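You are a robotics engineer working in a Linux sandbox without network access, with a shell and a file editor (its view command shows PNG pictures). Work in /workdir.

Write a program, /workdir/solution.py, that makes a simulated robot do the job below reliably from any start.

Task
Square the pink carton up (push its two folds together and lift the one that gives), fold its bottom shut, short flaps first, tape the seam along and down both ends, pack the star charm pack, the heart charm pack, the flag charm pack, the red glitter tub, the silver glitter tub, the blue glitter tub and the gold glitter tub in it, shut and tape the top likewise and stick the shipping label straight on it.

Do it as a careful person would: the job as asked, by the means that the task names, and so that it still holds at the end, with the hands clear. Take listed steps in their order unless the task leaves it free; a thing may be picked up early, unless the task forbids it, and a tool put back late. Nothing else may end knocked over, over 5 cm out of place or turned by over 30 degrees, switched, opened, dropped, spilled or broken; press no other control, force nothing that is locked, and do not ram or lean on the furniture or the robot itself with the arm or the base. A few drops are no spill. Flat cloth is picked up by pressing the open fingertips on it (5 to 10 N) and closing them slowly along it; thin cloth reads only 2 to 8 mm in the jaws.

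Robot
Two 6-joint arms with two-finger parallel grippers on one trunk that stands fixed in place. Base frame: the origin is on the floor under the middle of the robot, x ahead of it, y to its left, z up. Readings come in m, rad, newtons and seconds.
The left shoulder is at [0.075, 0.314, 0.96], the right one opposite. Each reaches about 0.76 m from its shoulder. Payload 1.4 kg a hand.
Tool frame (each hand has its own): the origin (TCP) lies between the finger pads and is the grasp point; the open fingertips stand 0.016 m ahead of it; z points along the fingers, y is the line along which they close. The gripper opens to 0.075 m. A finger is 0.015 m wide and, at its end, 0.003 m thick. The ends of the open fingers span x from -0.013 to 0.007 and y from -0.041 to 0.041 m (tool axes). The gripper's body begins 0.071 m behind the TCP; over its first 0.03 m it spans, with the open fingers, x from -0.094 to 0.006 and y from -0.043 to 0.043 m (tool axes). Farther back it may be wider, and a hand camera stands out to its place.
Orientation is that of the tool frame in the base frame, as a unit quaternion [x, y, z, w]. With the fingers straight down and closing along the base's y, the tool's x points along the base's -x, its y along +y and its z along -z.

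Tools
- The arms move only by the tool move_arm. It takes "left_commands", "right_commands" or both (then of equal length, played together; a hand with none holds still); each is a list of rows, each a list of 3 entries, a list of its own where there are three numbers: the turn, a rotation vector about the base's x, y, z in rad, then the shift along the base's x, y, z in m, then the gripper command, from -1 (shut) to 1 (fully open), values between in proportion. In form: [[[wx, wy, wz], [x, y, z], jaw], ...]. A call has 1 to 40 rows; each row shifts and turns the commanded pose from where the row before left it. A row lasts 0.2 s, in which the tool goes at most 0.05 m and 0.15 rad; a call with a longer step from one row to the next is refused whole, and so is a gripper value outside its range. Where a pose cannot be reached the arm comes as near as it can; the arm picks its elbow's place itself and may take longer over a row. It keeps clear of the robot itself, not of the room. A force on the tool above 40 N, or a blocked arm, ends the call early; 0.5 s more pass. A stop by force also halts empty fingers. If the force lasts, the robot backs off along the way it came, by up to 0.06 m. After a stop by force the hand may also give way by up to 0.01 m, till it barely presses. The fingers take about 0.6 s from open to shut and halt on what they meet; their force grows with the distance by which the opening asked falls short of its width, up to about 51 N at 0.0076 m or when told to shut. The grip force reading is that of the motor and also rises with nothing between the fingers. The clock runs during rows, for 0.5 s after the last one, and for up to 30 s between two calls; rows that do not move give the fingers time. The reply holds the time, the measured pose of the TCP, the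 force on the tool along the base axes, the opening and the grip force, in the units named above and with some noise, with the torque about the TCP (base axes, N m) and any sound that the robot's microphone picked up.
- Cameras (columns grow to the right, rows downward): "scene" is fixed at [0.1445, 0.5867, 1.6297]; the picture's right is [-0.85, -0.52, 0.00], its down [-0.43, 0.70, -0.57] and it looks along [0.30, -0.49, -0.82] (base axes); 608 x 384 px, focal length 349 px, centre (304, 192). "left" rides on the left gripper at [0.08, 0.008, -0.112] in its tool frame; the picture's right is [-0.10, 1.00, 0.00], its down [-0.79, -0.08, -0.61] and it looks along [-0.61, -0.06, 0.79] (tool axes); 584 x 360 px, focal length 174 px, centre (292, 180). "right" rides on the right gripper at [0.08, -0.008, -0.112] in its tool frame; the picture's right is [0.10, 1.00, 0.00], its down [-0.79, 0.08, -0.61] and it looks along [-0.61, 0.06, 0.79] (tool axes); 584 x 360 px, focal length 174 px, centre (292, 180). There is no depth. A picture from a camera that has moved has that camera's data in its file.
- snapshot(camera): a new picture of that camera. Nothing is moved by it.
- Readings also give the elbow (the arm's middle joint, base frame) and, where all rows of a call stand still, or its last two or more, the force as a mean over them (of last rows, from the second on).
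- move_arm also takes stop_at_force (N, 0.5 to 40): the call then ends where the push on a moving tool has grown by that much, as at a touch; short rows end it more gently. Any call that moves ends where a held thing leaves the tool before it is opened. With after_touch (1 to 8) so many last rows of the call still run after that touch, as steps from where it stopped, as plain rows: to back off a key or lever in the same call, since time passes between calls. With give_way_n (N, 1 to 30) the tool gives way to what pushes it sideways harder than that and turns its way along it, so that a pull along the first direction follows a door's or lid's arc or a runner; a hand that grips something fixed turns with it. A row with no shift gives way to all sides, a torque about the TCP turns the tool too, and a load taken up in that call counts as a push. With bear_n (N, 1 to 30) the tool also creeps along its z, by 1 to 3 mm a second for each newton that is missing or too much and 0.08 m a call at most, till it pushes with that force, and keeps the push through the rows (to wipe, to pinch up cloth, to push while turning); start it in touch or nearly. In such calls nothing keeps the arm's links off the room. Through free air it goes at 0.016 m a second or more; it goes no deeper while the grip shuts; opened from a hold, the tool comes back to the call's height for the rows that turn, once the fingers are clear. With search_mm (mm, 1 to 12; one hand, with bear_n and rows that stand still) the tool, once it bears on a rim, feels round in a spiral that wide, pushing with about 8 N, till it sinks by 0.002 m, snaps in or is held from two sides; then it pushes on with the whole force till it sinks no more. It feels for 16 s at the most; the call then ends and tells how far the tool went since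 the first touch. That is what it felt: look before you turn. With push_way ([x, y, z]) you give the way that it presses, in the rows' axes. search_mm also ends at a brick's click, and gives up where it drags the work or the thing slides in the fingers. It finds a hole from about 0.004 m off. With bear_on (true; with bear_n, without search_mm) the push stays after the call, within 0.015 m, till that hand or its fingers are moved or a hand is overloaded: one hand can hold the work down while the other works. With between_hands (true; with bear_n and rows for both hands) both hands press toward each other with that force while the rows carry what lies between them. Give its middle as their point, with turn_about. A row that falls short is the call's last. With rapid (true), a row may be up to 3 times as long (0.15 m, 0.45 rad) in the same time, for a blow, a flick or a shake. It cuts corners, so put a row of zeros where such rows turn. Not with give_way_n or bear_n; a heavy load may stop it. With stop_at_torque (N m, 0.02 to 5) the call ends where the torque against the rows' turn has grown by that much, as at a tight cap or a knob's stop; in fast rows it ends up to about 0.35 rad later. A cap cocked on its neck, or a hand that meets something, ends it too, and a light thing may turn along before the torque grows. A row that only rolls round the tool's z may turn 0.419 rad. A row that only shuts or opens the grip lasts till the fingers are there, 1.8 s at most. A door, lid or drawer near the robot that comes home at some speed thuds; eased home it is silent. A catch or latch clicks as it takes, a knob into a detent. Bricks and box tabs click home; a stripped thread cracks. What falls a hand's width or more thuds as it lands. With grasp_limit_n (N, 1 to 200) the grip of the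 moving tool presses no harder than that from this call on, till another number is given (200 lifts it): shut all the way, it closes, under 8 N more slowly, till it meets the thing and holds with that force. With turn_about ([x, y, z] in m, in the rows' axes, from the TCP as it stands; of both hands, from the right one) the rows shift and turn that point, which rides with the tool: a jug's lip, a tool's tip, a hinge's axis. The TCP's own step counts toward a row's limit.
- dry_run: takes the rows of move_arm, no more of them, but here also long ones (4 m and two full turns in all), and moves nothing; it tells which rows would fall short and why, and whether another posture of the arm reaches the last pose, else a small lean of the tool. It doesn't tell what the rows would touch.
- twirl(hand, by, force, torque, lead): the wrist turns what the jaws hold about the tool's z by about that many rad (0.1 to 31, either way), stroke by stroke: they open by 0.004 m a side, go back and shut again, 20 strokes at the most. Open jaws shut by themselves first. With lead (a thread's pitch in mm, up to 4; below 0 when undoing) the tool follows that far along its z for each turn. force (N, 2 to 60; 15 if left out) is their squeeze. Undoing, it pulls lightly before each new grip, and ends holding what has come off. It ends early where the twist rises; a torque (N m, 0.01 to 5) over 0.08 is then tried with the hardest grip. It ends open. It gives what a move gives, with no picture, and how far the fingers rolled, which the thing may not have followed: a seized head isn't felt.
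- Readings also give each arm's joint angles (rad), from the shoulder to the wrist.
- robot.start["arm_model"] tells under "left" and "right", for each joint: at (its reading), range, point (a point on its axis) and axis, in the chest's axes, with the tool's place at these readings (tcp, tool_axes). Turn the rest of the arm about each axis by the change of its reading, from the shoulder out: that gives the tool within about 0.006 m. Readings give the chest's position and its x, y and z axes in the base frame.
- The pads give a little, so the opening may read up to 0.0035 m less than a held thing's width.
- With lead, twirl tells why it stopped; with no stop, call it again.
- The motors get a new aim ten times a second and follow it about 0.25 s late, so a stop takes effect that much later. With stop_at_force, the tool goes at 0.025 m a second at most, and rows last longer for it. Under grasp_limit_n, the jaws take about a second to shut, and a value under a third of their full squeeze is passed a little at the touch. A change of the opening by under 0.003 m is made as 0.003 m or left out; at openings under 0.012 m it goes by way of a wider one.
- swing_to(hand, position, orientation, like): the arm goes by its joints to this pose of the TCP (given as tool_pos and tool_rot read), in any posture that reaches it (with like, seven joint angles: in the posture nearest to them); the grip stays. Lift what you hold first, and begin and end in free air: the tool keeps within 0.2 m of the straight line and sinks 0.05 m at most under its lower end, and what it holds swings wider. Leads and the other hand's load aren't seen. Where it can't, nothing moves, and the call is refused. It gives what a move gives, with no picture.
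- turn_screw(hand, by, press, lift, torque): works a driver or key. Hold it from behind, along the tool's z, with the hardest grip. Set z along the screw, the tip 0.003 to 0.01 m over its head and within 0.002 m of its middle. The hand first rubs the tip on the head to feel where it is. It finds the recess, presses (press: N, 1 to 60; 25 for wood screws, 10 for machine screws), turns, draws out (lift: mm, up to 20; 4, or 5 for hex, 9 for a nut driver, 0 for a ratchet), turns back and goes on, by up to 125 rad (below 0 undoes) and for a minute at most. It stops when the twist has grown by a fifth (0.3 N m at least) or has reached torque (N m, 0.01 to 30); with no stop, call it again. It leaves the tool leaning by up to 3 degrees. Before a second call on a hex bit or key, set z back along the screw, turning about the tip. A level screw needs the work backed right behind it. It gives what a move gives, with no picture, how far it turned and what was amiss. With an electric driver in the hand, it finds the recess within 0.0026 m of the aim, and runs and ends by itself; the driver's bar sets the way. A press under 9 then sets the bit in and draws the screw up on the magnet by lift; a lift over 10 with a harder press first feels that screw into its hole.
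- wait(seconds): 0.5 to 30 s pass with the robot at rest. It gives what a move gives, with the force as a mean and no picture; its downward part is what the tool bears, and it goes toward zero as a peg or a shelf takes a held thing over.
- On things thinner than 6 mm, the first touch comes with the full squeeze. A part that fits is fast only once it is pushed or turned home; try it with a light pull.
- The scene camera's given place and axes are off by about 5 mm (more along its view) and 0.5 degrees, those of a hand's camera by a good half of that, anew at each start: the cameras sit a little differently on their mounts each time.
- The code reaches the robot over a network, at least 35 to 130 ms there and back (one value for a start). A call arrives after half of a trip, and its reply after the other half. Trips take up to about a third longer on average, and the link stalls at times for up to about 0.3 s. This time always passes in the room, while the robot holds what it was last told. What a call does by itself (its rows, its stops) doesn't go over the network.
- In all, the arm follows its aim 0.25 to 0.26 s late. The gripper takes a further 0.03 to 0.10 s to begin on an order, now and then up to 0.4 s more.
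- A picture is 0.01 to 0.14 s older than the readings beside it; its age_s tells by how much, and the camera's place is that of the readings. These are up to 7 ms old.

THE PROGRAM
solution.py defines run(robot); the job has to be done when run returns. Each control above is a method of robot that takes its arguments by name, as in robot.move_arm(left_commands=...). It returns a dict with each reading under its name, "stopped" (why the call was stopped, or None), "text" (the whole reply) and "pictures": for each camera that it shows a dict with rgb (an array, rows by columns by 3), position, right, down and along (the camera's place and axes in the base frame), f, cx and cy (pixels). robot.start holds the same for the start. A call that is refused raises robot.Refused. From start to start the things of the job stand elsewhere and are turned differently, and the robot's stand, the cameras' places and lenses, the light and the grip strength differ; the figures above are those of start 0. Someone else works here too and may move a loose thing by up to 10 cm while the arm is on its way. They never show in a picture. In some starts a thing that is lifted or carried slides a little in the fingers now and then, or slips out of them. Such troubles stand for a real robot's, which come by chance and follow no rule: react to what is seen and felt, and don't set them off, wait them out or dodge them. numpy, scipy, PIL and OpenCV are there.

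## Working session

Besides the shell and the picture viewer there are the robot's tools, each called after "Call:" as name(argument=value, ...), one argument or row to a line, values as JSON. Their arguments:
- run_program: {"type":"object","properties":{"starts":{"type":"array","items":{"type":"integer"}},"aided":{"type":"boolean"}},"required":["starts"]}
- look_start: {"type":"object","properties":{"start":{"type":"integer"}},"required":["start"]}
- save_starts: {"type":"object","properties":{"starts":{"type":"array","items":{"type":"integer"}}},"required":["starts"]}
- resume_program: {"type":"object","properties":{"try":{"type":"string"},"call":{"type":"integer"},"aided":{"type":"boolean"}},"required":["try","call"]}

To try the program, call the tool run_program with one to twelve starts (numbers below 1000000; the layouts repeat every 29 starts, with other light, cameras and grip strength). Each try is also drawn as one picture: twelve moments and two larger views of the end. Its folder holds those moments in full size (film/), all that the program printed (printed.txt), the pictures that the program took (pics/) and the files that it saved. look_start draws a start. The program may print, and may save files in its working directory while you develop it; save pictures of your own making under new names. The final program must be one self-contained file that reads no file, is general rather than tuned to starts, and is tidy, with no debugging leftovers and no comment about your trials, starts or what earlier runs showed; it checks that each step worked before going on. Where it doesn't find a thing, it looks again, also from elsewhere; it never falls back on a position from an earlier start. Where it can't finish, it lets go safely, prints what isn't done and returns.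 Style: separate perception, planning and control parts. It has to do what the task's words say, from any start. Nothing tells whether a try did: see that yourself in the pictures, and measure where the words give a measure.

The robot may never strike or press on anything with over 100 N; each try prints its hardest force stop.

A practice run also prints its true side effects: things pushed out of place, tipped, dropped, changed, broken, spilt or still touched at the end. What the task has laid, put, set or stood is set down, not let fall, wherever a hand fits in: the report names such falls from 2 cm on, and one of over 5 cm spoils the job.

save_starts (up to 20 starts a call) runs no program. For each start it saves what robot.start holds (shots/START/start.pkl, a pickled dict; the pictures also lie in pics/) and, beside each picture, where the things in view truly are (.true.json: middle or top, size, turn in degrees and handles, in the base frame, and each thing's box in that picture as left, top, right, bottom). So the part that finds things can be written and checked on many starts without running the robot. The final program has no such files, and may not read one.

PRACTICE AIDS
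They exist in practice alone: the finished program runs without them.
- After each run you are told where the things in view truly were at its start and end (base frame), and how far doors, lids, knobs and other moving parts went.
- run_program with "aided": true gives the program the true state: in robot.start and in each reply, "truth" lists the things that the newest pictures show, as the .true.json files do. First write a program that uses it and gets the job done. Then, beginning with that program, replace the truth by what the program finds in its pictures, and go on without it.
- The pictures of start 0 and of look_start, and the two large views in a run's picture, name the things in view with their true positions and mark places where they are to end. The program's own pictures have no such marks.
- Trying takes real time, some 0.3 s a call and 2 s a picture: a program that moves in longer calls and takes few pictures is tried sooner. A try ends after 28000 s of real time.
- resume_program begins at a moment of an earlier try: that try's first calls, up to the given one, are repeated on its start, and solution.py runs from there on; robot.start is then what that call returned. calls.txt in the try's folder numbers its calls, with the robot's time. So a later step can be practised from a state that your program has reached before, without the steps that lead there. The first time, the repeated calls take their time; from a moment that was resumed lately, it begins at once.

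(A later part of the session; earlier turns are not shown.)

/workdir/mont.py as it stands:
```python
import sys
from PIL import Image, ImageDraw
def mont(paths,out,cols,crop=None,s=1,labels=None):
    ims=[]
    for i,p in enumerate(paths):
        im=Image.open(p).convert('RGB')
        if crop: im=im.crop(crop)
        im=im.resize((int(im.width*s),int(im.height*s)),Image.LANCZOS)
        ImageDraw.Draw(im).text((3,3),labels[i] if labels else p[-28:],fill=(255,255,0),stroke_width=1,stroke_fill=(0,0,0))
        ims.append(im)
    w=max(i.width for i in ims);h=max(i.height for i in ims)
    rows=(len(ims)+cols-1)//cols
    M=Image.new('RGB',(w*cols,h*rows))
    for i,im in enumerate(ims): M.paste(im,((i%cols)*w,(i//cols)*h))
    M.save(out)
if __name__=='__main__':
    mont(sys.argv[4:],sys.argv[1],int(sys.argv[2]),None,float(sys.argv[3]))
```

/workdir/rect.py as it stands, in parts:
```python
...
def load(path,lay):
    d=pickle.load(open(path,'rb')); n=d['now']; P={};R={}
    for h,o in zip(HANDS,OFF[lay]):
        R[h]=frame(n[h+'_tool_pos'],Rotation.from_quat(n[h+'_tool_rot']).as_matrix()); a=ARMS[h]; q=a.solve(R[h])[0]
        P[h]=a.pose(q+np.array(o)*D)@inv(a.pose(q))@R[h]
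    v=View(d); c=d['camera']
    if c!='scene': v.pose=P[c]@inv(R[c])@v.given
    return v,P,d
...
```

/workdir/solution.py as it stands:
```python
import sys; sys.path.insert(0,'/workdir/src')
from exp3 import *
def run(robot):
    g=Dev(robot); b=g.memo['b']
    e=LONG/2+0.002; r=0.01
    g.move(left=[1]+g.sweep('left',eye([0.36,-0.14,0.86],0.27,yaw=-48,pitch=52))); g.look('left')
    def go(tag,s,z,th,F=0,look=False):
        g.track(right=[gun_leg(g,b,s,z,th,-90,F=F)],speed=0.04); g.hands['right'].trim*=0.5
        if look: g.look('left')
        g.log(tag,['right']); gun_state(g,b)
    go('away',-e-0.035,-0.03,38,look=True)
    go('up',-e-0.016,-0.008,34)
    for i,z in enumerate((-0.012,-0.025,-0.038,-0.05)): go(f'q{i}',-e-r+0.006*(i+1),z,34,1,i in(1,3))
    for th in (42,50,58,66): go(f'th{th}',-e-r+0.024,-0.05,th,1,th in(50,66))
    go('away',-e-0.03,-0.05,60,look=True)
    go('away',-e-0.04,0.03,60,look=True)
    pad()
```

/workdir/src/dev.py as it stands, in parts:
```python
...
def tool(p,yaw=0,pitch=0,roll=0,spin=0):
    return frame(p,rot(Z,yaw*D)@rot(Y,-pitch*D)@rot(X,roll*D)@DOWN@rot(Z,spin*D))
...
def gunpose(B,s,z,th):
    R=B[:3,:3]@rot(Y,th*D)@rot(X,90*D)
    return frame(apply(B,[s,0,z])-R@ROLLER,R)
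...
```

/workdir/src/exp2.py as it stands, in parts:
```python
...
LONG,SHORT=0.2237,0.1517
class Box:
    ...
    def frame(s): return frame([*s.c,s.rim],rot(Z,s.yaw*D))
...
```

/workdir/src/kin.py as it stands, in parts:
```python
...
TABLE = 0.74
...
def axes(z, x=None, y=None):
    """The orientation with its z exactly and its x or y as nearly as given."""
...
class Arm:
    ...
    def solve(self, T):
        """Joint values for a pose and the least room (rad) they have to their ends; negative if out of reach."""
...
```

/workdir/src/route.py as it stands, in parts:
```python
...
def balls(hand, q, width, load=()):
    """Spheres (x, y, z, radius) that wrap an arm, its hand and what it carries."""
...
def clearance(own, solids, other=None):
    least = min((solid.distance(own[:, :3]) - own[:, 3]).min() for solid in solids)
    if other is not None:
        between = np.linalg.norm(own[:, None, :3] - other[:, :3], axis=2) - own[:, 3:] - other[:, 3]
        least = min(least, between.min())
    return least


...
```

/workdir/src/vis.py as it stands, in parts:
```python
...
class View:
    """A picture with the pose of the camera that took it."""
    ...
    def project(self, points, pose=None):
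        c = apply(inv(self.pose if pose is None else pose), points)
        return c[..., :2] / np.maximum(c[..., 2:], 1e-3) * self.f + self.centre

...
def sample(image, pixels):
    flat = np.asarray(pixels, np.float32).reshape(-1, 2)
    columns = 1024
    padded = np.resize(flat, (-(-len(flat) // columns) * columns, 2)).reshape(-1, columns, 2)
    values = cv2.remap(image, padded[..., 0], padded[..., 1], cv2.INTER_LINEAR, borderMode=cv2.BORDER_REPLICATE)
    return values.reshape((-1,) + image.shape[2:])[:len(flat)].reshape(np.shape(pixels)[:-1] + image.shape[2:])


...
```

```bash
cd /workdir; cat src/vis.py; cat > top.py <<'E'
import sys,pickle; sys.path.insert(0,'/workdir/src')
from dev import *; from vis import *; from lay import layout
from PIL import Image,ImageDraw
def top(i,cam,res=0.003):
    s=pickle.load(open(f'shots/{i}/start.pkl','rb')); v=View(s['pictures'][cam])
    xs=np.arange(0.9,0.1,-res); ys=np.arange(0.55,-0.8,-res); gy,gx=np.meshgrid(ys,xs)
    im=Image.fromarray(np.clip(sample(v.rgb,v.project(np.dstack([gx,gy,gx*0+TABLE]))),0,255).astype(np.uint8)); d=ImageDraw.Draw(im)
    for x in np.arange(0.2,0.9,0.1):
        for y in np.arange(-0.7,0.51,0.1): u,w=(0.55-y)/res,(0.9-x)/res; d.ellipse([u-1,w-1,u+1,w+1],fill=(0,255,0) if abs(y)>.01 and abs(x-.5)>.01 else (255,0,0))
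    d.text((2,2),str(i),fill=(255,255,0),stroke_width=1,stroke_fill=(0,0,0)); return im
if __name__=='__main__':
    ims=[top(int(i),'scene') for i in sys.argv[1:]]; w,h=ims[0].size; M=Image.new('RGB',(4*w,h*((len(ims)+3)//4)))
    for k,im in enumerate(ims): M.paste(im,(k%4*w,k//4*h))
    M.save('v/a.png')
E
python3 top.py 0 1 3 4 5 7 8 9 11 13 14 16 17 18 20 23 25 26 27 28
```

```text
import cv2
from kin import *


class View:
    """A picture with the pose of the camera that took it."""

    def __init__(self, picture, pose=None):
        self.rgb = np.asarray(picture["rgb"], np.float32)
        self.f, self.centre = picture["f"], vec(picture["cx"] - 0.5, picture["cy"] - 0.5)
        self.given = frame(picture["position"], axes(picture["along"], x=picture["right"]))
        self.pose = self.given if pose is None else pose
        self.size = vec(self.rgb.shape[1], self.rgb.shape[0])
        self.cache = {}

    def project(self, points, pose=None):
        c = apply(inv(self.pose if pose is None else pose), points)
        return c[..., :2] / np.maximum(c[..., 2:], 1e-3) * self.f + self.centre

    def rays(self, pixels, pose=None):
        c = (np.asarray(pixels, float) - self.centre) / self.f
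        return np.concatenate([c, np.ones(c.shape[:-1] + (1,))], -1) @ (self.pose if pose is None else pose)[:3, :3].T

    def on_level(self, pixels, height):
        d = self.rays(pixels)
        return self.pose[:3, 3] + d * (height - self.pose[2, 3]) / d[..., 2:]

    def inside(self, pixels, border=1.0):
        return ((pixels >= border) & (pixels <= self.size - 1 - border)).all(-1)


def sample(image, pixels):
    flat = np.asarray(pixels, np.float32).reshape(-1, 2)
    columns = 1024
    padded = np.resize(flat, (-(-len(flat) // columns) * columns, 2)).reshape(-1, columns, 2)
    values = cv2.remap(image, padded[..., 0], padded[..., 1], cv2.INTER_LINEAR, borderMode=cv2.BORDER_REPLICATE)
    return values.reshape((-1,) + image.shape[2:])[:len(flat)].reshape(np.shape(pixels)[:-1] + image.shape[2:])


def balanced(view):
    """The picture with its colour cast taken out, judged by the grey table and walls."""
    if "balanced" not in view.cache:
        few = view.rgb[::3, ::3].reshape(-1, 3)
        log = np.log(few + 4)
        a, b = log[:, 0] - log[:, 1], log[:, 2] - log[:, 1]
        grey = (few[:, 1] > 50) & (few.max(1) < 250) & (abs(a) < 0.13) & (abs(b) < 0.2)
        cast = vec(np.median(a[grey]), 0, np.median(b[grey])) if grey.sum() > 300 else np.zeros(3)
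        view.cache["balanced"] = (view.rgb * np.exp(-cast)).astype(np.float32)
    return view.cache["balanced"]


def chroma(view):
    """Log ratios of red and of blue to green, and the brightness."""
    if "chroma" not in view.cache:
        rgb = cv2.GaussianBlur(balanced(view), (0, 0), 0.7)
        log = np.log(rgb + 4)
        view.cache["chroma"] = log[..., 0] - log[..., 1], log[..., 2] - log[..., 1], rgb.mean(2)
    return view.cache["chroma"]


def pink(view):
    """Where the carton's colour is, and a measure of it that mixes linearly across an edge."""
    if "pink" not in view.cache:
        a, b, light = chroma(view)
        rgb = cv2.GaussianBlur(balanced(view), (0, 0), 0.7)
        mask = (a > 0.15) & (a < 0.85) & (b > -0.06) & (b < 0.35) & (light > 22)
        amount = rgb[..., 0] - 1.8 * rgb[..., 1] + 0.8 * rgb[..., 2]
        view.cache["pink"] = mask.astype(np.float32), amount
    return view.cache["pink"]


def blocked(origin, directions, poses, halves, reach=np.inf):
    """For each ray, whether it meets one of the boxes before it has gone `reach` times its direction."""
    o = np.einsum("bji,bj->bi", poses[:, :3, :3], origin - poses[:, :3, 3])[:, None]
    d = np.einsum("bji,nj->bni", poses[:, :3, :3], directions)
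    d = np.where(abs(d) < 1e-9, 1e-9, d)
    t0, t1 = (-halves[:, None] - o) / d, (halves[:, None] - o) / d
    near, far = np.minimum(t0, t1).max(2), np.maximum(t0, t1).min(2)
    return ((near < far) & (far > 0) & (near < reach)).any(0)


def outline(view, camera, poses, halves, spacing=0.008):
    """Points on the outline of a set of boxes: their box, their place in it, and the outward normal in the picture."""
    eye, owners, places, alongs = camera[:3, 3], [], [], []
    for index, (T, half) in enumerate(zip(poses, halves)):
        e = T[:3, :3].T @ (eye - T[:3, 3])
        for k in range(3):
            if half[k] < 0.004:
                continue
            i, j = (k + 1) % 3, (k + 2) % 3
            count = max(2, int(2 * half[k] / spacing))
            for si in (-1, 1):
                for sj in (-1, 1):
                    if (si * e[i] > half[i]) != (sj * e[j] > half[j]):
                        p = np.zeros((count, 3))
                        p[:, i], p[:, j] = si * half[i], sj * half[j]
                        p[:, k] = np.linspace(-1, 1, count) * (half[k] - 0.003)
                        owners.append(np.full(count, index))
                        places.append(p)
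                        alongs.append(np.tile(T[:3, k], (count, 1)))
    owners, places, alongs = np.concatenate(owners), np.concatenate(places), np.concatenate(alongs)
    points = placed(poses, owners, places)
    pixels = view.project(points, camera)
    keep = view.inside(pixels, 3) & ((points - eye) @ camera[:3, 2] > 0.02)
    owners, places, alongs, points, pixels = (v[keep] for v in (owners, places, alongs, points, pixels))
    tangent = view.project(points + 1e-3 * alongs, camera) - pixels
    normal = tangent[:, ::-1] * vec(1, -1) / np.maximum(np.linalg.norm(tangent, axis=1, keepdims=True), 1e-9)
    plus = blocked(eye, view.rays(pixels + 0.15 * normal, camera), poses, halves)
    minus = blocked(eye, view.rays(pixels - 0.15 * normal, camera), poses, halves)
    normal = np.where(plus[:, None], -normal, normal)
    keep = (plus != minus) & ~blocked(eye, view.rays(pixels + 3 * normal, camera), poses, halves)
    return owners[keep], places[keep], normal[keep]


def placed(poses, owners, places):
    return np.einsum("nij,nj->ni", poses[owners, :3, :3], places) + poses[owners, :3, 3]


def own_hand(view, pixels, opening):
    """Which pixels of a hand's camera show the gripper that carries it."""
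    u, v = abs(pixels[..., 0] - 292), pixels[..., 1]
    tip = 640 * opening
    finger = (v > 150) & (u > tip - 12) & (u < tip + 12 + (v - 150) * (0.6 + 5.5 * opening))
    return np.where(v > 238, u < 110 + 450 * opening, finger)


def find_edges(view, layer, pixels, normals, reach, hidden=None):
    """Offsets along the normals to where the layer's colour ends, and which of them were found."""
    mask, amount = layer
    steps = np.arange(-reach - 3, reach + 3.01, 0.5)
    lines = pixels[:, None] + steps[None, :, None] * normals[:, None]
    inside, level = sample(mask, lines), sample(amount, lines)
    free = view.inside(lines)
    if hidden is not None:
        free &= ~hidden(lines)
    slope = level[:, 5:-7] - level[:, 7:-5]
    fits = (inside[:, :-12] > 0.5) & (inside[:, 3:-9] > 0.5) & (inside[:, 12:] < 0.5) & free[:, :-12] & free[:, 12:]
    fits &= (slope >= level[:, 4:-8] - level[:, 6:-6]) & (slope >= level[:, 6:-6] - level[:, 8:-4]) & (slope > 2.5)
    score = np.where(fits, slope * np.exp(-0.5 * (steps[6:-6] / (0.7 * reach)) ** 2), 0)
    best = score.argmax(1)
    rows = np.arange(len(pixels))
    before, at, after = (level[rows, best + 5 + k] - level[rows, best + 7 + k] for k in (-1, 0, 1))
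    fine = 0.5 * (before - after) / np.minimum(before - 2 * at + after, -1e-6)
    return steps[6:-6][best] + 0.5 * np.clip(fine, -1, 1), score[rows, best] > 0
```

View /workdir/v/a.png

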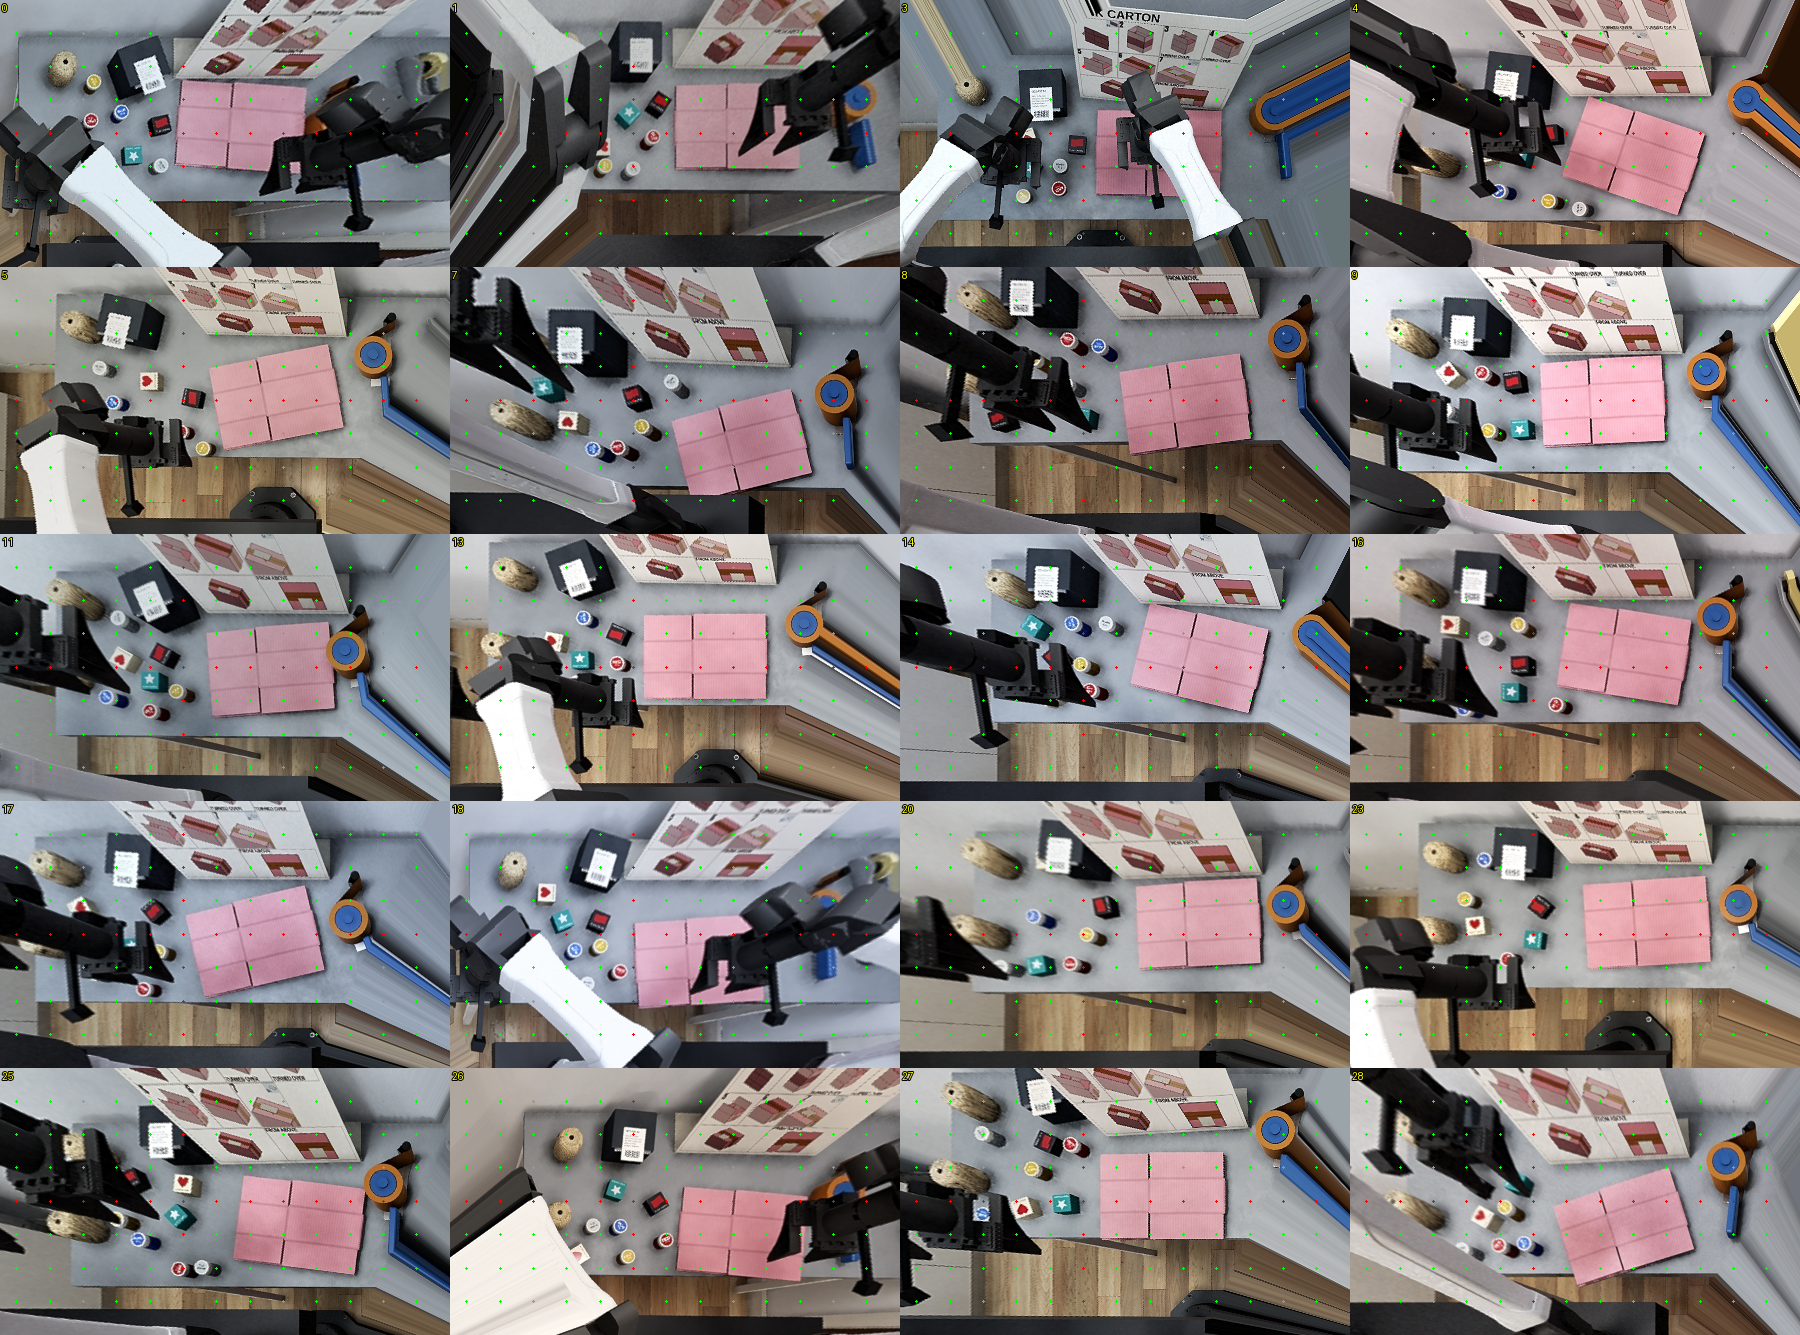

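```bash
cd /workdir; cat > t2.py <<'E'
import sys; sys.path.insert(0,'/workdir/src')
from exp3 import *; import vk
e=LONG/2+0.002; r=0.01
P=[(e+r,-0.045,72),(e+r,0,76),(e,r,70),(0.04,r,68),(-0.04,r,55),(-e,r,42),(-e-r-0.01,0,38),(-e-r,-0.05,38),(-e-r,-0.05,62)]
def room(x,y,phi,GT):
    T=np.array([gunpose(frame([x,y,rim],rot(Z,phi*D)),*p)@GT for rim in (0.919,0.847) for p in P])
    q,rm,rr=vk.solve('right',T); return rm,q,T
if __name__=='__main__':
  for name,yaw,gams in (('normal',0,(0,15,30)),('reversed',180,(-20,0,20))):
    for gam in gams:
        GT=tool([-0.055,-.017,-.008],yaw=yaw,pitch=gam); print(name,gam,' cols: (x,y)=',[(x,y) for x in (.42,.46,.5) for y in (-.1,-.2)])
        for phi in (20,10,0,-10,-20,-30,-45,-60):
            print('%4d'%phi,' '.join('%5.2f/%5.2f'%(lambda rm:(min(rm[:4].min(),rm[9:13].min()),min(rm[4:9].min(),rm[13:].min())))(room(x,y,phi,GT)[0]) for x in (.42,.46,.5) for y in (-.1,-.2)))
E
python3 t2.py
```

```text
normal 0  cols: (x,y)= [(0.42, -0.1), (0.42, -0.2), (0.46, -0.1), (0.46, -0.2), (0.5, -0.1), (0.5, -0.2)]
  20 -1.38/-0.94 -1.37/-0.96 -1.18/-1.04 -1.11/-1.07 -1.56/-1.18 -1.49/-1.21
  10 -1.22/-0.88 -1.23/-0.89 -1.52/-0.96 -1.54/-0.98 -1.32/-1.07 -1.29/-1.09
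   0 -0.84/-1.03 -1.40/-0.84 -0.84/-0.64 -1.29/-0.91 -0.84/-0.59 -1.42/-1.00
 -10 -0.84/-1.07 -0.84/-1.58 -0.84/-0.70 -0.84/-0.90 -0.84/-0.59 -0.84/-0.59
 -20 -0.84/-0.83 -0.84/-1.93 -0.84/-0.60 -0.84/-1.09 -0.84/-0.59 -0.84/-0.67
 -30 -0.84/-0.59 -0.84/-1.54 -0.84/-0.59 -0.84/-0.96 -0.84/-0.59 -0.84/-0.63
 -45 -0.84/-0.59 -0.84/-0.71 -0.84/-0.59 -0.84/-0.59 -0.84/-0.59 -0.84/-0.59
 -60 -0.84/-0.59 -0.84/-0.59 -0.84/-0.59 -0.84/-0.59 -0.84/-0.59 -0.84/-0.59
normal 15  cols: (x,y)= [(0.42, -0.1), (0.42, -0.2), (0.46, -0.1), (0.46, -0.2), (0.5, -0.1), (0.5, -0.2)]
  20 -0.66/-0.47 -0.98/-0.73 -1.01/-0.45 -1.10/-0.79 -1.38/-0.49 -1.47/-0.89
  10 -0.23/ 0.13 -0.62/-0.59 -0.55/ 0.13 -0.84/-0.56 -0.89/ 0.13 -1.18/-0.57
   0  0.18/-0.27 -0.25/-0.49  0.20/-0.11 -0.47/-0.33 -0.35/ 0.05 -0.76/-0.14
 -10 -0.16/-0.68  0.22/-0.18 -0.14/-0.29  0.23/-0.15 -0.13/-0.26 -0.25/-0.03
 -20 -0.35/-0.48  0.02/-0.99 -0.34/-0.45 -0.02/-0.85 -0.33/-0.42 -0.04/-0.20
 -30 -0.48/-0.58 -0.25/-1.74 -0.47/-0.54 -0.27/-0.42 -0.47/-0.52 -0.28/-0.40
 -45 -0.62/-0.68 -0.47/-0.61 -0.62/-0.65 -0.48/-0.58 -0.62/-0.62 -0.49/-0.55
 -60 -0.73/-0.79 -0.61/-0.72 -0.73/-0.75 -0.62/-0.68 -0.73/-0.72 -0.63/-0.65
normal 30  cols: (x,y)= [(0.42, -0.1), (0.42, -0.2), (0.46, -0.1), (0.46, -0.2), (0.5, -0.1), (0.5, -0.2)]
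  20 -0.56/-0.30 -0.66/-0.57 -0.88/-0.15 -0.98/-0.53 -1.22/-0.03 -1.32/-0.50
  10 -0.24/ 0.02 -0.42/-0.52 -0.54/ 0.10 -0.71/-0.40 -0.86/ 0.22 -1.03/-0.27
   0  0.28/-0.17 -0.14/-0.47 -0.20/-0.13 -0.41/-0.06 -0.49/-0.01 -0.70/ 0.28
 -10  0.01/-0.25  0.22/-0.32  0.03/-0.18 -0.01/-0.12 -0.16/-0.13 -0.35/-0.07
 -20 -0.19/-0.48  0.16/-0.37 -0.17/-0.41  0.14/-0.19 -0.16/-0.35  0.12/-0.14
 -30 -0.36/-0.64 -0.08/-0.44 -0.34/-0.57 -0.09/-0.38 -0.32/-0.51 -0.10/-0.33
 -45 -0.57/-0.85 -0.36/-0.72 -0.54/-0.77 -0.36/-0.64 -0.52/-0.71 -0.36/-0.58
 -60 -0.77/-1.07 -0.58/-0.94 -0.73/-0.98 -0.57/-0.85 -0.70/-0.90 -0.56/-0.78
reversed -20  cols: (x,y)= [(0.42, -0.1), (0.42, -0.2), (0.46, -0.1), (0.46, -0.2), (0.5, -0.1), (0.5, -0.2)]
  20 -0.70/-0.81 -1.03/-0.92 -1.02/-0.87 -1.12/-0.98 -1.37/-0.95 -1.46/-1.02
  10 -0.34/-0.01 -0.58/-1.02 -0.63/ 0.07 -0.86/-0.92 -0.95/ 0.15 -1.18/-0.83
   0  0.34/-0.07 -0.27/-1.03 -0.26/-0.08 -0.53/-0.95 -0.54/-0.04 -0.81/-0.73
 -10  0.47/-0.05  0.20/-0.52  0.44/-0.03 -0.16/-0.26 -0.21/ 0.01 -0.41/-0.06
 -20  0.60/ 0.13  0.41/-0.07  0.59/ 0.14  0.42/-0.08  0.46/ 0.18  0.09/-0.06
 -30  0.75/ 0.37  0.52/ 0.03  0.74/ 0.37  0.54/ 0.03  0.73/ 0.41  0.55/ 0.07
 -45  0.81/ 0.57  0.73/ 0.35  0.93/ 0.67  0.75/ 0.37  0.98/ 0.77  0.76/ 0.41
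 -60  0.70/ 0.42  0.68/ 0.47  0.84/ 0.50  0.81/ 0.57  1.00/ 0.58  0.94/ 0.67
reversed 0  cols: (x,y)= [(0.42, -0.1), (0.42, -0.2), (0.46, -0.1), (0.46, -0.2), (0.5, -0.1), (0.5, -0.2)]
  20 -1.53/-1.11 -1.54/-1.14 -1.50/-1.18 -1.51/-1.21 -1.56/-1.27 -1.50/-1.31
  10 -1.40/-1.08 -1.41/-1.09 -1.62/-1.12 -1.65/-1.14 -1.32/-1.19 -1.30/-1.21
   0  0.06/-0.26 -1.40/-1.07  0.05/-0.24 -1.46/-1.10  0.04/-0.12 -1.37/-1.15
 -10  0.20/-0.28 -0.03/-1.00  0.20/-0.20 -0.01/-0.28  0.19/-0.11 -0.00/-0.21
 -20  0.36/-0.11  0.11/-0.82  0.35/-0.10  0.13/-0.29  0.35/-0.06  0.14/-0.22
 -30  0.52/-0.02  0.26/-0.25  0.52/-0.01  0.28/-0.19  0.52/ 0.02  0.30/-0.12
 -45  0.51/ 0.15  0.45/-0.04  0.55/ 0.17  0.52/-0.02  0.60/ 0.19  0.55/ 0.01
 -60  0.44/ 0.33  0.39/ 0.12  0.51/ 0.36  0.51/ 0.15  0.55/ 0.39  0.55/ 0.19
reversed 20  cols: (x,y)= [(0.42, -0.1), (0.42, -0.2), (0.46, -0.1), (0.46, -0.2), (0.5, -0.1), (0.5, -0.2)]
  20 -1.88/-1.36 -1.75/-1.29 -2.12/-1.45 -1.80/-1.39 -1.20/-1.57 -1.26/-1.52
  10 -2.43/-1.48 -2.00/-1.27 -2.09/-1.54 -1.90/-1.36 -2.30/-1.62 -2.05/-1.46
   0 -2.59/-2.35 -2.32/-1.31 -2.81/-1.91 -2.23/-1.40 -2.41/-1.94 -2.09/-1.50
 -10 -0.82/-1.71 -2.34/-1.53 -0.75/-1.38 -2.55/-1.63 -0.66/-1.23 -2.63/-1.73
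 -20 -0.60/-1.14 -1.16/-2.71 -0.49/-0.96 -1.02/-1.94 -0.36/-0.82 -0.87/-1.59
 -30 -0.47/-0.75 -0.86/-1.98 -0.36/-0.66 -0.70/-1.42 -0.24/-0.57 -0.53/-1.07
 -45 -0.37/-0.41 -0.61/-0.88 -0.27/-0.36 -0.47/-0.75 -0.17/-0.30 -0.33/-0.62
 -60 -0.36/-0.28 -0.49/-0.50 -0.26/-0.21 -0.37/-0.41 -0.17/-0.15 -0.26/-0.33
```

```bash
cd /workdir
cat calib3.py; ls runs; ls runs/00[1-4]*/ | head -80
```

```text
from calib2 import *
g=geo(G0)
good=[]
for d in data:
    cam,s=free(d,g); d['cam']=cam
    E=inv(d['v'].given)@cam
    if np.mean(abs(s.fun))<0.45 and len(s.fun)>80 and np.linalg.norm(E[:3,3])<0.03: good.append(d)
print(len(good),len(data))
keys=sorted({(d['run'],d['h']) for d in good})
def unpack(x): return x[:7],x[7:13],x[13:19],x[19:].reshape(len(keys),12)
def per(x,d,g):
    _,k,b,P=unpack(x); p=P[keys.index((d['run'],d['h']))]
    q=d['q']+p[:6]+k*d['tau']+b*np.tanh(d['tau']/TAU0)
    return res(d,ARMS[d['h']].pose(q)@d['M']@frame(p[6:9],rot(p[9:],1)),g)
import scipy.linalg
for TAU0 in (0.02,0.1):
  x=np.r_[G0,np.zeros(12+12*len(keys))]
  sig=np.r_[[0.002]*6,1e-5,[0.02]*6,[0.02]*6,np.tile([0.03]*6+[0.003]*3+[0.005]*3,len(keys))]; x0=x.copy()
  for it in range(7):
    H=np.diag(1/sig**2)*4; gr=(x-x0)/sig**2*4; R=[]
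    gs=[geo(x[:7]+np.eye(8)[i,:7]*1e-6) for i in range(8)]
    for d in good:
        r=per(x,d,gs[7]); k=keys.index((d['run'],d['h'])); idx=list(range(19))+list(range(19+12*k,31+12*k))
        J=np.array([(per(x+np.eye(len(x))[i]*1e-6,d,gs[min(i,7)])-r)/1e-6 for i in idx]).T
        W=1/(1+(r/(0.7 if it>1 else 5))**2); H[np.ix_(idx,idx)]+=J.T@(J*W[:,None]); gr[idx]+=J.T@(W*r); R.append(np.mean(abs(r)))
    x=x-np.linalg.solve(H,gr)
  G,k,b,P=unpack(x)
  print(TAU0,np.mean(R),np.round(np.percentile(R,[50,90,100]),2)); print('geo',G*1e3,'k deg/Nm',k/D,'b',b/D)
  for kk,p in zip(keys,P): print(kk,np.round(p[:6]/D,1),np.round(p[6:9]*1e3,1),np.round(p[9:]/D,2))
print(np.percentile([d['tau'] for d in good],[0,50,100],axis=0))
003_start0
004_start0
005_start9
006_start10
006_start39
006_start6
007_start35
007_start6
007_start64
008_start35
008_start6
009_start10
009_start39
009_start68
009_start97
010_start10
010_start39
011_start10
012_start39
013_start39
014_start39
015_start6
016_start6
017_start6
018_start6
019_start6
020_start6
021_start6
022_start6
023_start6
024_start6
025_start6
026_start6
027_start6
028_start6
029_start6
030_start6
031_start6
032_start6
033_start6
034_start6
035_start6
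036_start6
runs/003_start0/:
calls.txt
film
film.png
pics
printed.txt
solution.py

runs/004_start0/:
calls.txt
film
film.png
pics
printed.txt
s001_right_.pkl
s002_left_.pkl
s003_right_.pkl
s004_left_.pkl
s005_right_.pkl
s006_left_.pkl
s007_right_.pkl
s008_left_.pkl
s009_right_.pkl
s010_left_.pkl
s011_right_.pkl
s012_left_.pkl
s013_right_.pkl
s014_left_.pkl
s015_right_.pkl
s016_left_.pkl
s017_scene_.pkl
solution.py
```

```bash
cd /workdir; cat calib2.py; timeout 500 python3 calib3.py | tail -32; cat runs/007_start6/solution.py | head -30; python3 mont.py v/a.png 4 0.75 $(ls runs/007_start6/pics/*.png | head -20)
```

```text
from calib import *
from scipy.optimize import least_squares
def jaxes(arm,q):
    sh,el,pi,ce,T=arm.links(q)
    R=rot(Z,arm.sign*q[0]); y=R@Y
    a5=-arm.sign*np.cross(unit(ce-pi),y)
    return [arm.base,sh,el,pi,ce,ce],[arm.sign*Z,y,y,y,a5,arm.sign*T[:3,2]],(sh,el,pi,ce,T)
def grav(arm,q,cx=-0.04):
    P,A,(sh,el,pi,ce,T)=jaxes(arm,q)
    M=[(1,1.3,(sh+el)/2),(2,1.0,(el+pi)/2),(3,0.4,(pi+ce)/2),(4,0.35,ce),(5,0.65,apply(T,[cx,0,-0.09]))]
    return np.array([sum(np.dot(A[j],np.cross(c-P[j],-9.81*m*Z)) for k,m,c in M if k>=j) for j in range(6)])
def geo(g):
    # g: long flap end, short flap end, left y wall, right y wall, flap inset, z top, z left
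    le,se,yl,yr,ins,dz,th=g
    B=[([0,(yl-0.04)/2,0.008+dz],[0.048,(yl+0.04)/2,th]),([0,(yr-0.04)/2,0.011+dz],[0.05,(-0.04-yr)/2,th]),([0,0,0.002],[0.05,yl,th]),([0,(yr-0.11)/2,0.004],[0.048,(-0.11-yr)/2,th])]
    for s in(-1,1):
        for k,(p,h) in enumerate(B[:4]):
            e=se if k in(0,3) else le
            B+=[([s*(e+0.05)/2,p[1],p[2]],[(e-0.05)/2,h[1]-ins,th])]
    return np.array([frame(p) for p,h in B]),np.array([h for p,h in B])
G0=np.array([0.1265,0.1225,0.109,-0.26,0.003,0,0.0018])
RUNS=(('006_start10',(0.525,-0.135)),('006_start39',(0.525,-0.135)),('006_start6',(0.425,-0.185)))
if not os.path.exists('corr.pkl'):
    data=[]
    for run,c in RUNS:
        C=frame([*c,TABLE]); poses,halves=geo(G0); poses=C@poses
        for f in sorted(glob.glob(f'runs/{run}/s0*.pkl')):
            d=pickle.load(open(f,'rb')); h=d['camera']
            if h=='scene': continue
            v=View(d); cam=fitcam(v,poses,halves,0)[0]
            o,pl,n=outline(v,cam,poses,halves,0.01); px=v.project(placed(poses,o,pl),cam)
            off,ok=find_edges(v,pink(v),px,n,2,lambda l:own_hand(v,l,0))
            T=frame(d['now'][h+'_tool_pos'],Rotation.from_quat(d['now'][h+'_tool_rot']).as_matrix())
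            q=np.delete(d['now'][h+'_joint angles'],2); v.rgb=None; v.cache={}
            data.append(dict(run=run,h=h,C=C,v=v,cam=cam,o=o[ok],pl=(pl/halves[o])[ok],n=n[ok],tgt=(px+n*off[:,None])[ok],q=q,M=inv(ARMS[h].pose(q))@v.given,tau=grav(ARMS[h],q)))
    pickle.dump(data,open('corr.pkl','wb'))
data=pickle.load(open('corr.pkl','rb'))
def res(d,cam,g):
    poses,halves=g
    return ((d['v'].project(apply(d['C'],placed(poses,d['o'],d['pl']*halves[d['o']])),cam)-d['tgt'])*d['n']).sum(1)
def free(d,g):
    s=least_squares(lambda x:res(d,d['cam']@frame(x[:3],rot(x[3:],1)),g),np.zeros(6),loss='soft_l1',f_scale=0.3)
    return d['cam']@frame(s.x[:3],rot(s.x[3:],1)),s
if __name__=='__main__':
  g=geo(G0)
  print('free rms',np.mean([np.mean(abs(free(d,g)[1].fun)) for d in data]))
  for key in sorted({(d['run'],d['h']) for d in data}):
    ds=[d for d in data if (d['run'],d['h'])==key]; arm=ARMS[key[1]]
    for name,use in (('off',0),('off+k',1),('off+k+b',2)):
        def f(x):
            out=[]
            for d in ds:
                q=d['q']+x[:6]+(use>0)*x[12:18]*d['tau']+(use>1)*x[18:24]*np.tanh(d['tau']/0.1)
                out.append(res(d,arm.pose(q)@d['M']@frame(x[6:9],rot(x[9:12],1)),g))
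            return np.concatenate(out+[x[:6]/0.05,x[6:9]/0.001,x[9:12]/0.002,x[12:18]/0.05,x[18:]/0.02])
        s=least_squares(f,np.zeros(24),loss='soft_l1',f_scale=0.5,max_nfev=15); x=s.x
        print(key,name,'%.2f'%np.mean(abs(s.fun)),'off',np.round(x[:6]/D,1),'cam',np.round(x[6:9]*1e3,1),np.round(x[9:12]/D,1),'k',np.round(x[13:18]/D,2) if use else '','b',np.round(x[19:]/D,2) if use>1 else '')
126 132
0.02 0.6425205066760994 [0.56 1.03 2.13]
geo [ 128.0689  123.9547  110.3291 -264.2943    3.9081   -3.2811    1.7993] k deg/Nm [ 0.     -0.0737  0.1378  0.1454 -0.0586 -0.0569] b [ 0.      1.415  -1.7329  0.0883  0.1109  0.172 ]
('006_start10', 'left') [-0.4  0.9 -0.9  2.7 -0.5  0.6] [-0.2 -3.2 -1.4] [-0.15  0.11  0.06]
('006_start10', 'right') [ 0.1 -0.5 -0.   1.   0.9 -2.9] [-0.3 -1.7 -9.5] [-0.15 -0.05 -0.15]
('006_start39', 'left') [-0.5  0.8 -0.8  2.6 -0.6  0.3] [-0.8  1.2 -1.5] [-0.11 -0.05 -0.05]
('006_start39', 'right') [ 0.  -0.5  0.3  0.7  0.7 -2.7] [-0.8 -3.4  1.6] [-0.32 -0.28 -0.29]
('006_start6', 'left') [-0.8  1.9 -1.1  3.1 -0.6  1.2] [-1.3 -1.2 -1.2] [0.   0.08 0.05]
('006_start6', 'right') [-1.   0.6 -1.4  3.  -2.9 -0.8] [ 0.2 -9.3  0.5] [-0.34  0.16  0.11]
0.1 0.6462678856854305 [0.58 1.05 2.16]
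geo [ 128.0628  123.958   110.3889 -264.2886    3.9245   -3.3068    1.7992] k deg/Nm [ 0.     -0.0735  0.1504  0.109  -0.1547  0.0548] b [ 0.      1.4125 -1.7634  0.1015  0.15    0.5886]
('006_start10', 'left') [-0.4  0.9 -1.   2.6 -0.6  0.6] [-0.  -2.9 -1.3] [-0.14  0.1   0.06]
('006_start10', 'right') [ 0.1 -0.5 -0.   1.   0.9 -2.9] [-0.3 -1.7 -9.5] [-0.15 -0.05 -0.15]
('006_start39', 'left') [-0.5  0.8 -0.8  2.6 -0.6  0.3] [-0.7  1.4 -1.6] [-0.1  -0.05 -0.04]
('006_start39', 'right') [ 0.  -0.6  0.3  0.6  0.7 -2.7] [-0.7 -3.3  1.6] [-0.31 -0.28 -0.3 ]
('006_start6', 'left') [-0.8  1.9 -1.1  3.1 -0.6  1.2] [-1.3 -1.1 -1.2] [0.02 0.08 0.05]
('006_start6', 'right') [-1.   0.6 -1.3  2.9 -2.9 -0.8] [ 0.3 -9.3  0.6] [-0.35  0.15  0.1 ]
[[ 0.      2.6171  2.1129 -0.8607 -0.4031 -0.0234]
 [ 0.      5.7022  4.7827  0.2451  0.2924 -0.0006]
 [ 0.     10.2976  5.8006  1.1126  0.453   0.0237]]
import sys; sys.path.insert(0,'/workdir/src')
from dev import *
def run(robot):
    g=Dev(robot); v=startno()//29
    ins=g.truth['pink carton inside']; yaw=(ins['yaw']+90)
    C=frame(ins['top'][:2]+[TABLE],rot(Z,yaw*D))@frame([0.045,0,0])
    P=lambda y,z,x=0: apply(C,[x,y,z])
    rr=[25,40,25][v]; push=[0.012,0.012,0.025][v]
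    L=lambda y,z: tip(P(y,z),yaw=yaw,roll=-12,pitch=15)
    R=lambda y,z: tip(P(y,z),yaw=yaw,roll=rr,pitch=10)
    g.move(left=(L(0.125,0.06),-1),right=(R(-0.28,0.10),-1)); g.log('above')
    g.look('left');g.look('right')
    g.move(left=L(0.125,0.002),right=R(-0.28,0.002),speed=0.1,hold=2); g.log('down')
    g.move(left=L(0.111-push,0.002),right=R(-0.265+push,0.002),speed=0.04,hold=1); g.log('touch')
    g.look('left');g.look('right')
    for a in (6,12,20,30,45,60,75,90):
        k=max(0,1-a/45); r=0.155-0.02*min(1,a/45)
        y=-0.11-r*np.cos(a*D)+push*k; z=r*np.sin(a*D)-0.003
        g.move(left=L(0.111-push*k,0.002),right=R(y,z),speed=0.08); g.log('a%d'%a)
        if a in (20,60,90): g.look('scene')
    g.move(left=L(0.13,0.05),right=R(-0.17,0.15)); g.wait(1)
    g.look('scene'); g.log('end')
```

View /workdir/v/a.png

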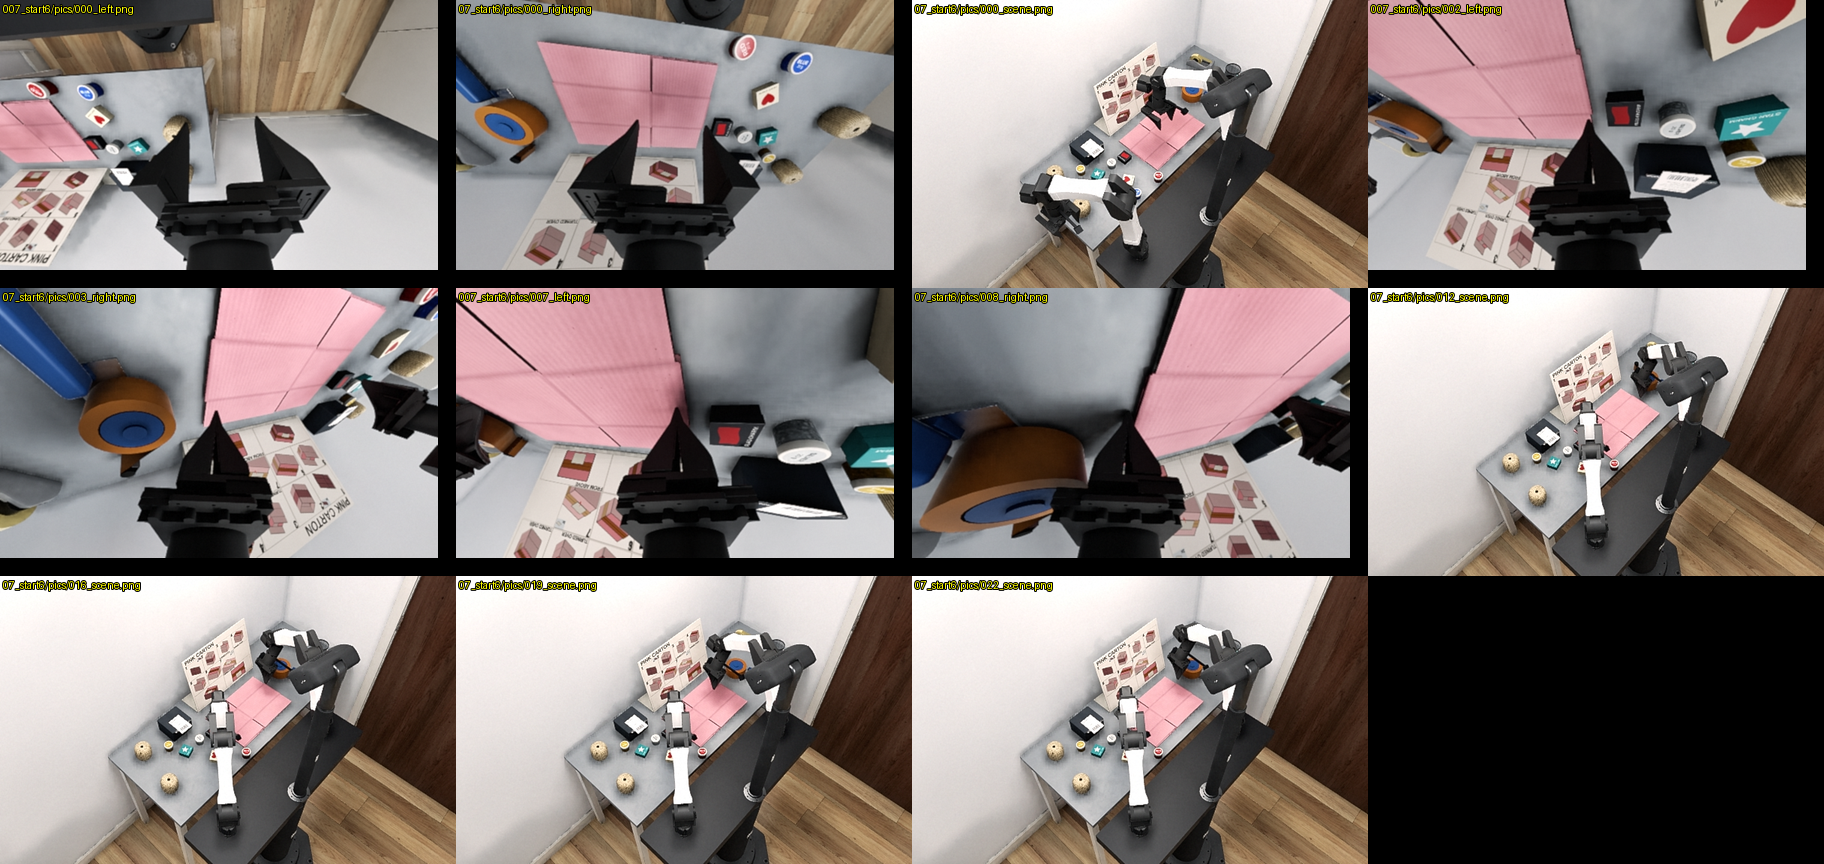

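```bash
cd /workdir; cat > t3.py <<'E'
import sys; sys.path.insert(0,'/workdir/src')
from exp3 import *; import vk
def poses(h,x,y,phi,beta,psi0,spin):
    s=SIDE[h]; out=[]
    for a,(dx,z) in zip((0,45,90),((0.0,0.85),(0.02,0.88),(0.03,0.80))):
        psi=(psi0-a)*D   # tilt direction from down toward forward
        d=vec(np.sin(psi),0,-np.cos(psi)); zt=-s*Y*np.cos(beta*D)+d*np.sin(beta*D)
        R=axes(zt,x=spin*d)
        B=frame([x,y,0],rot(Z,(phi+90)*D))
        out.append(B@frame([dx,s*0.114,z],R)@frame(-TIP))
    return np.array(out)
for h in HANDS:
  for spin in (1,-1):
    for beta in (30,45,55):
        for psi0 in (90,70):
            r=[vk.solve(h,poses(h,x,y,phi,beta,psi0,spin))[1].min() for phi in (-90,-105) for x in (.42,.52) for y in (-.1,-.24)]
            cl=min(clearance(balls(h,ARMS[h].solve(T)[0],0.055)[:5],[TABLE_TOP]) for T in poses(h,.45,-.15,-90,beta,psi0,spin))
            print(h,spin,beta,psi0,np.round(r,2),'body above table %.3f'%cl)
E
python3 t3.py
```

```text
left 1 30 90 [-0.45 -0.07 -0.1   0.17 -0.24  0.03 -0.42 -0.67] body above table 0.028
left 1 30 70 [-0.01  0.27 -0.17 -0.39 -0.16 -0.41 -1.03 -1.29] body above table 0.028
left 1 45 90 [-0.45 -0.02 -0.13 -0.27 -0.33 -0.12 -0.44 -0.86] body above table 0.058
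left 1 45 70 [ 0.1   0.14 -0.45 -0.82 -0.29 -0.74 -1.15 -1.6 ] body above table 0.067
left 1 55 90 [-0.4   0.04 -0.11 -0.49 -0.35 -0.28 -0.48 -1.  ] body above table 0.058
left 1 55 70 [ 0.22 -0.34 -0.63 -1.11 -0.39 -0.94 -1.24 -1.79] body above table 0.089
left -1 30 90 [-0.24 -0.41  0.08 -0.3   0.03  0.01 -0.5  -0.65] body above table 0.028
left -1 30 70 [-0.04 -0.57  0.07 -0.42  0.13 -0.18 -0.88 -1.04] body above table 0.027
left -1 45 90 [-0.38 -0.28 -0.03 -0.17 -0.13  0.09 -0.44 -0.74] body above table 0.047
left -1 45 70 [ 0.07 -0.33 -0.18 -0.42 -0.11 -0.43 -0.96 -1.28] body above table 0.046
left -1 55 90 [-0.44 -0.24 -0.09 -0.16 -0.22  0.04 -0.44 -0.81] body above table 0.058
left -1 55 70 [ 0.08 -0.24 -0.32 -0.65 -0.19 -0.59 -1.04 -1.44] body above table 0.057
right 1 30 90 [-0.64 -0.88 -0.2  -0.56 -1.06 -0.7  -0.47 -0.31] body above table 0.028
right 1 30 70 [ 0.14 -0.59 -0.39 -0.86 -0.43 -0.45  0.06 -0.19] body above table 0.028
right 1 45 90 [-0.85 -0.56 -0.34 -0.2  -1.18 -0.97 -0.55 -0.47] body above table 0.058
right 1 45 70 [ 0.01 -0.34 -0.41 -0.69 -0.47  0.1   0.07 -0.19] body above table 0.067
right 1 55 90 [-0.95 -0.72 -0.4  -0.3  -1.15 -1.14 -0.55 -0.55] body above table 0.058
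right 1 55 70 [-0.08 -0.09 -0.44 -0.64 -0.34 -0.09  0.12 -0.2 ] body above table 0.091
right -1 30 90 [-0.26 -0.61  0.09 -0.53 -0.6  -0.29 -0.18  0.01] body above table 0.028
right -1 30 70 [ 0.2  -0.43 -0.3  -0.78 -0.03  0.11  0.27 -0.13] body above table 0.027
right -1 45 90 [-0.46 -0.19 -0.07 -0.31 -0.86 -0.5  -0.35 -0.17] body above table 0.047
right -1 45 70 [ 0.26 -0.2  -0.31 -0.71 -0.22  0.22  0.18 -0.11] body above table 0.046
right -1 55 90 [-0.61 -0.32 -0.18 -0.18 -1.03 -0.66 -0.45 -0.28] body above table 0.058
right -1 55 70 [ 0.18 -0.1  -0.33 -0.67 -0.33  0.25  0.14 -0.12] body above table 0.057
```

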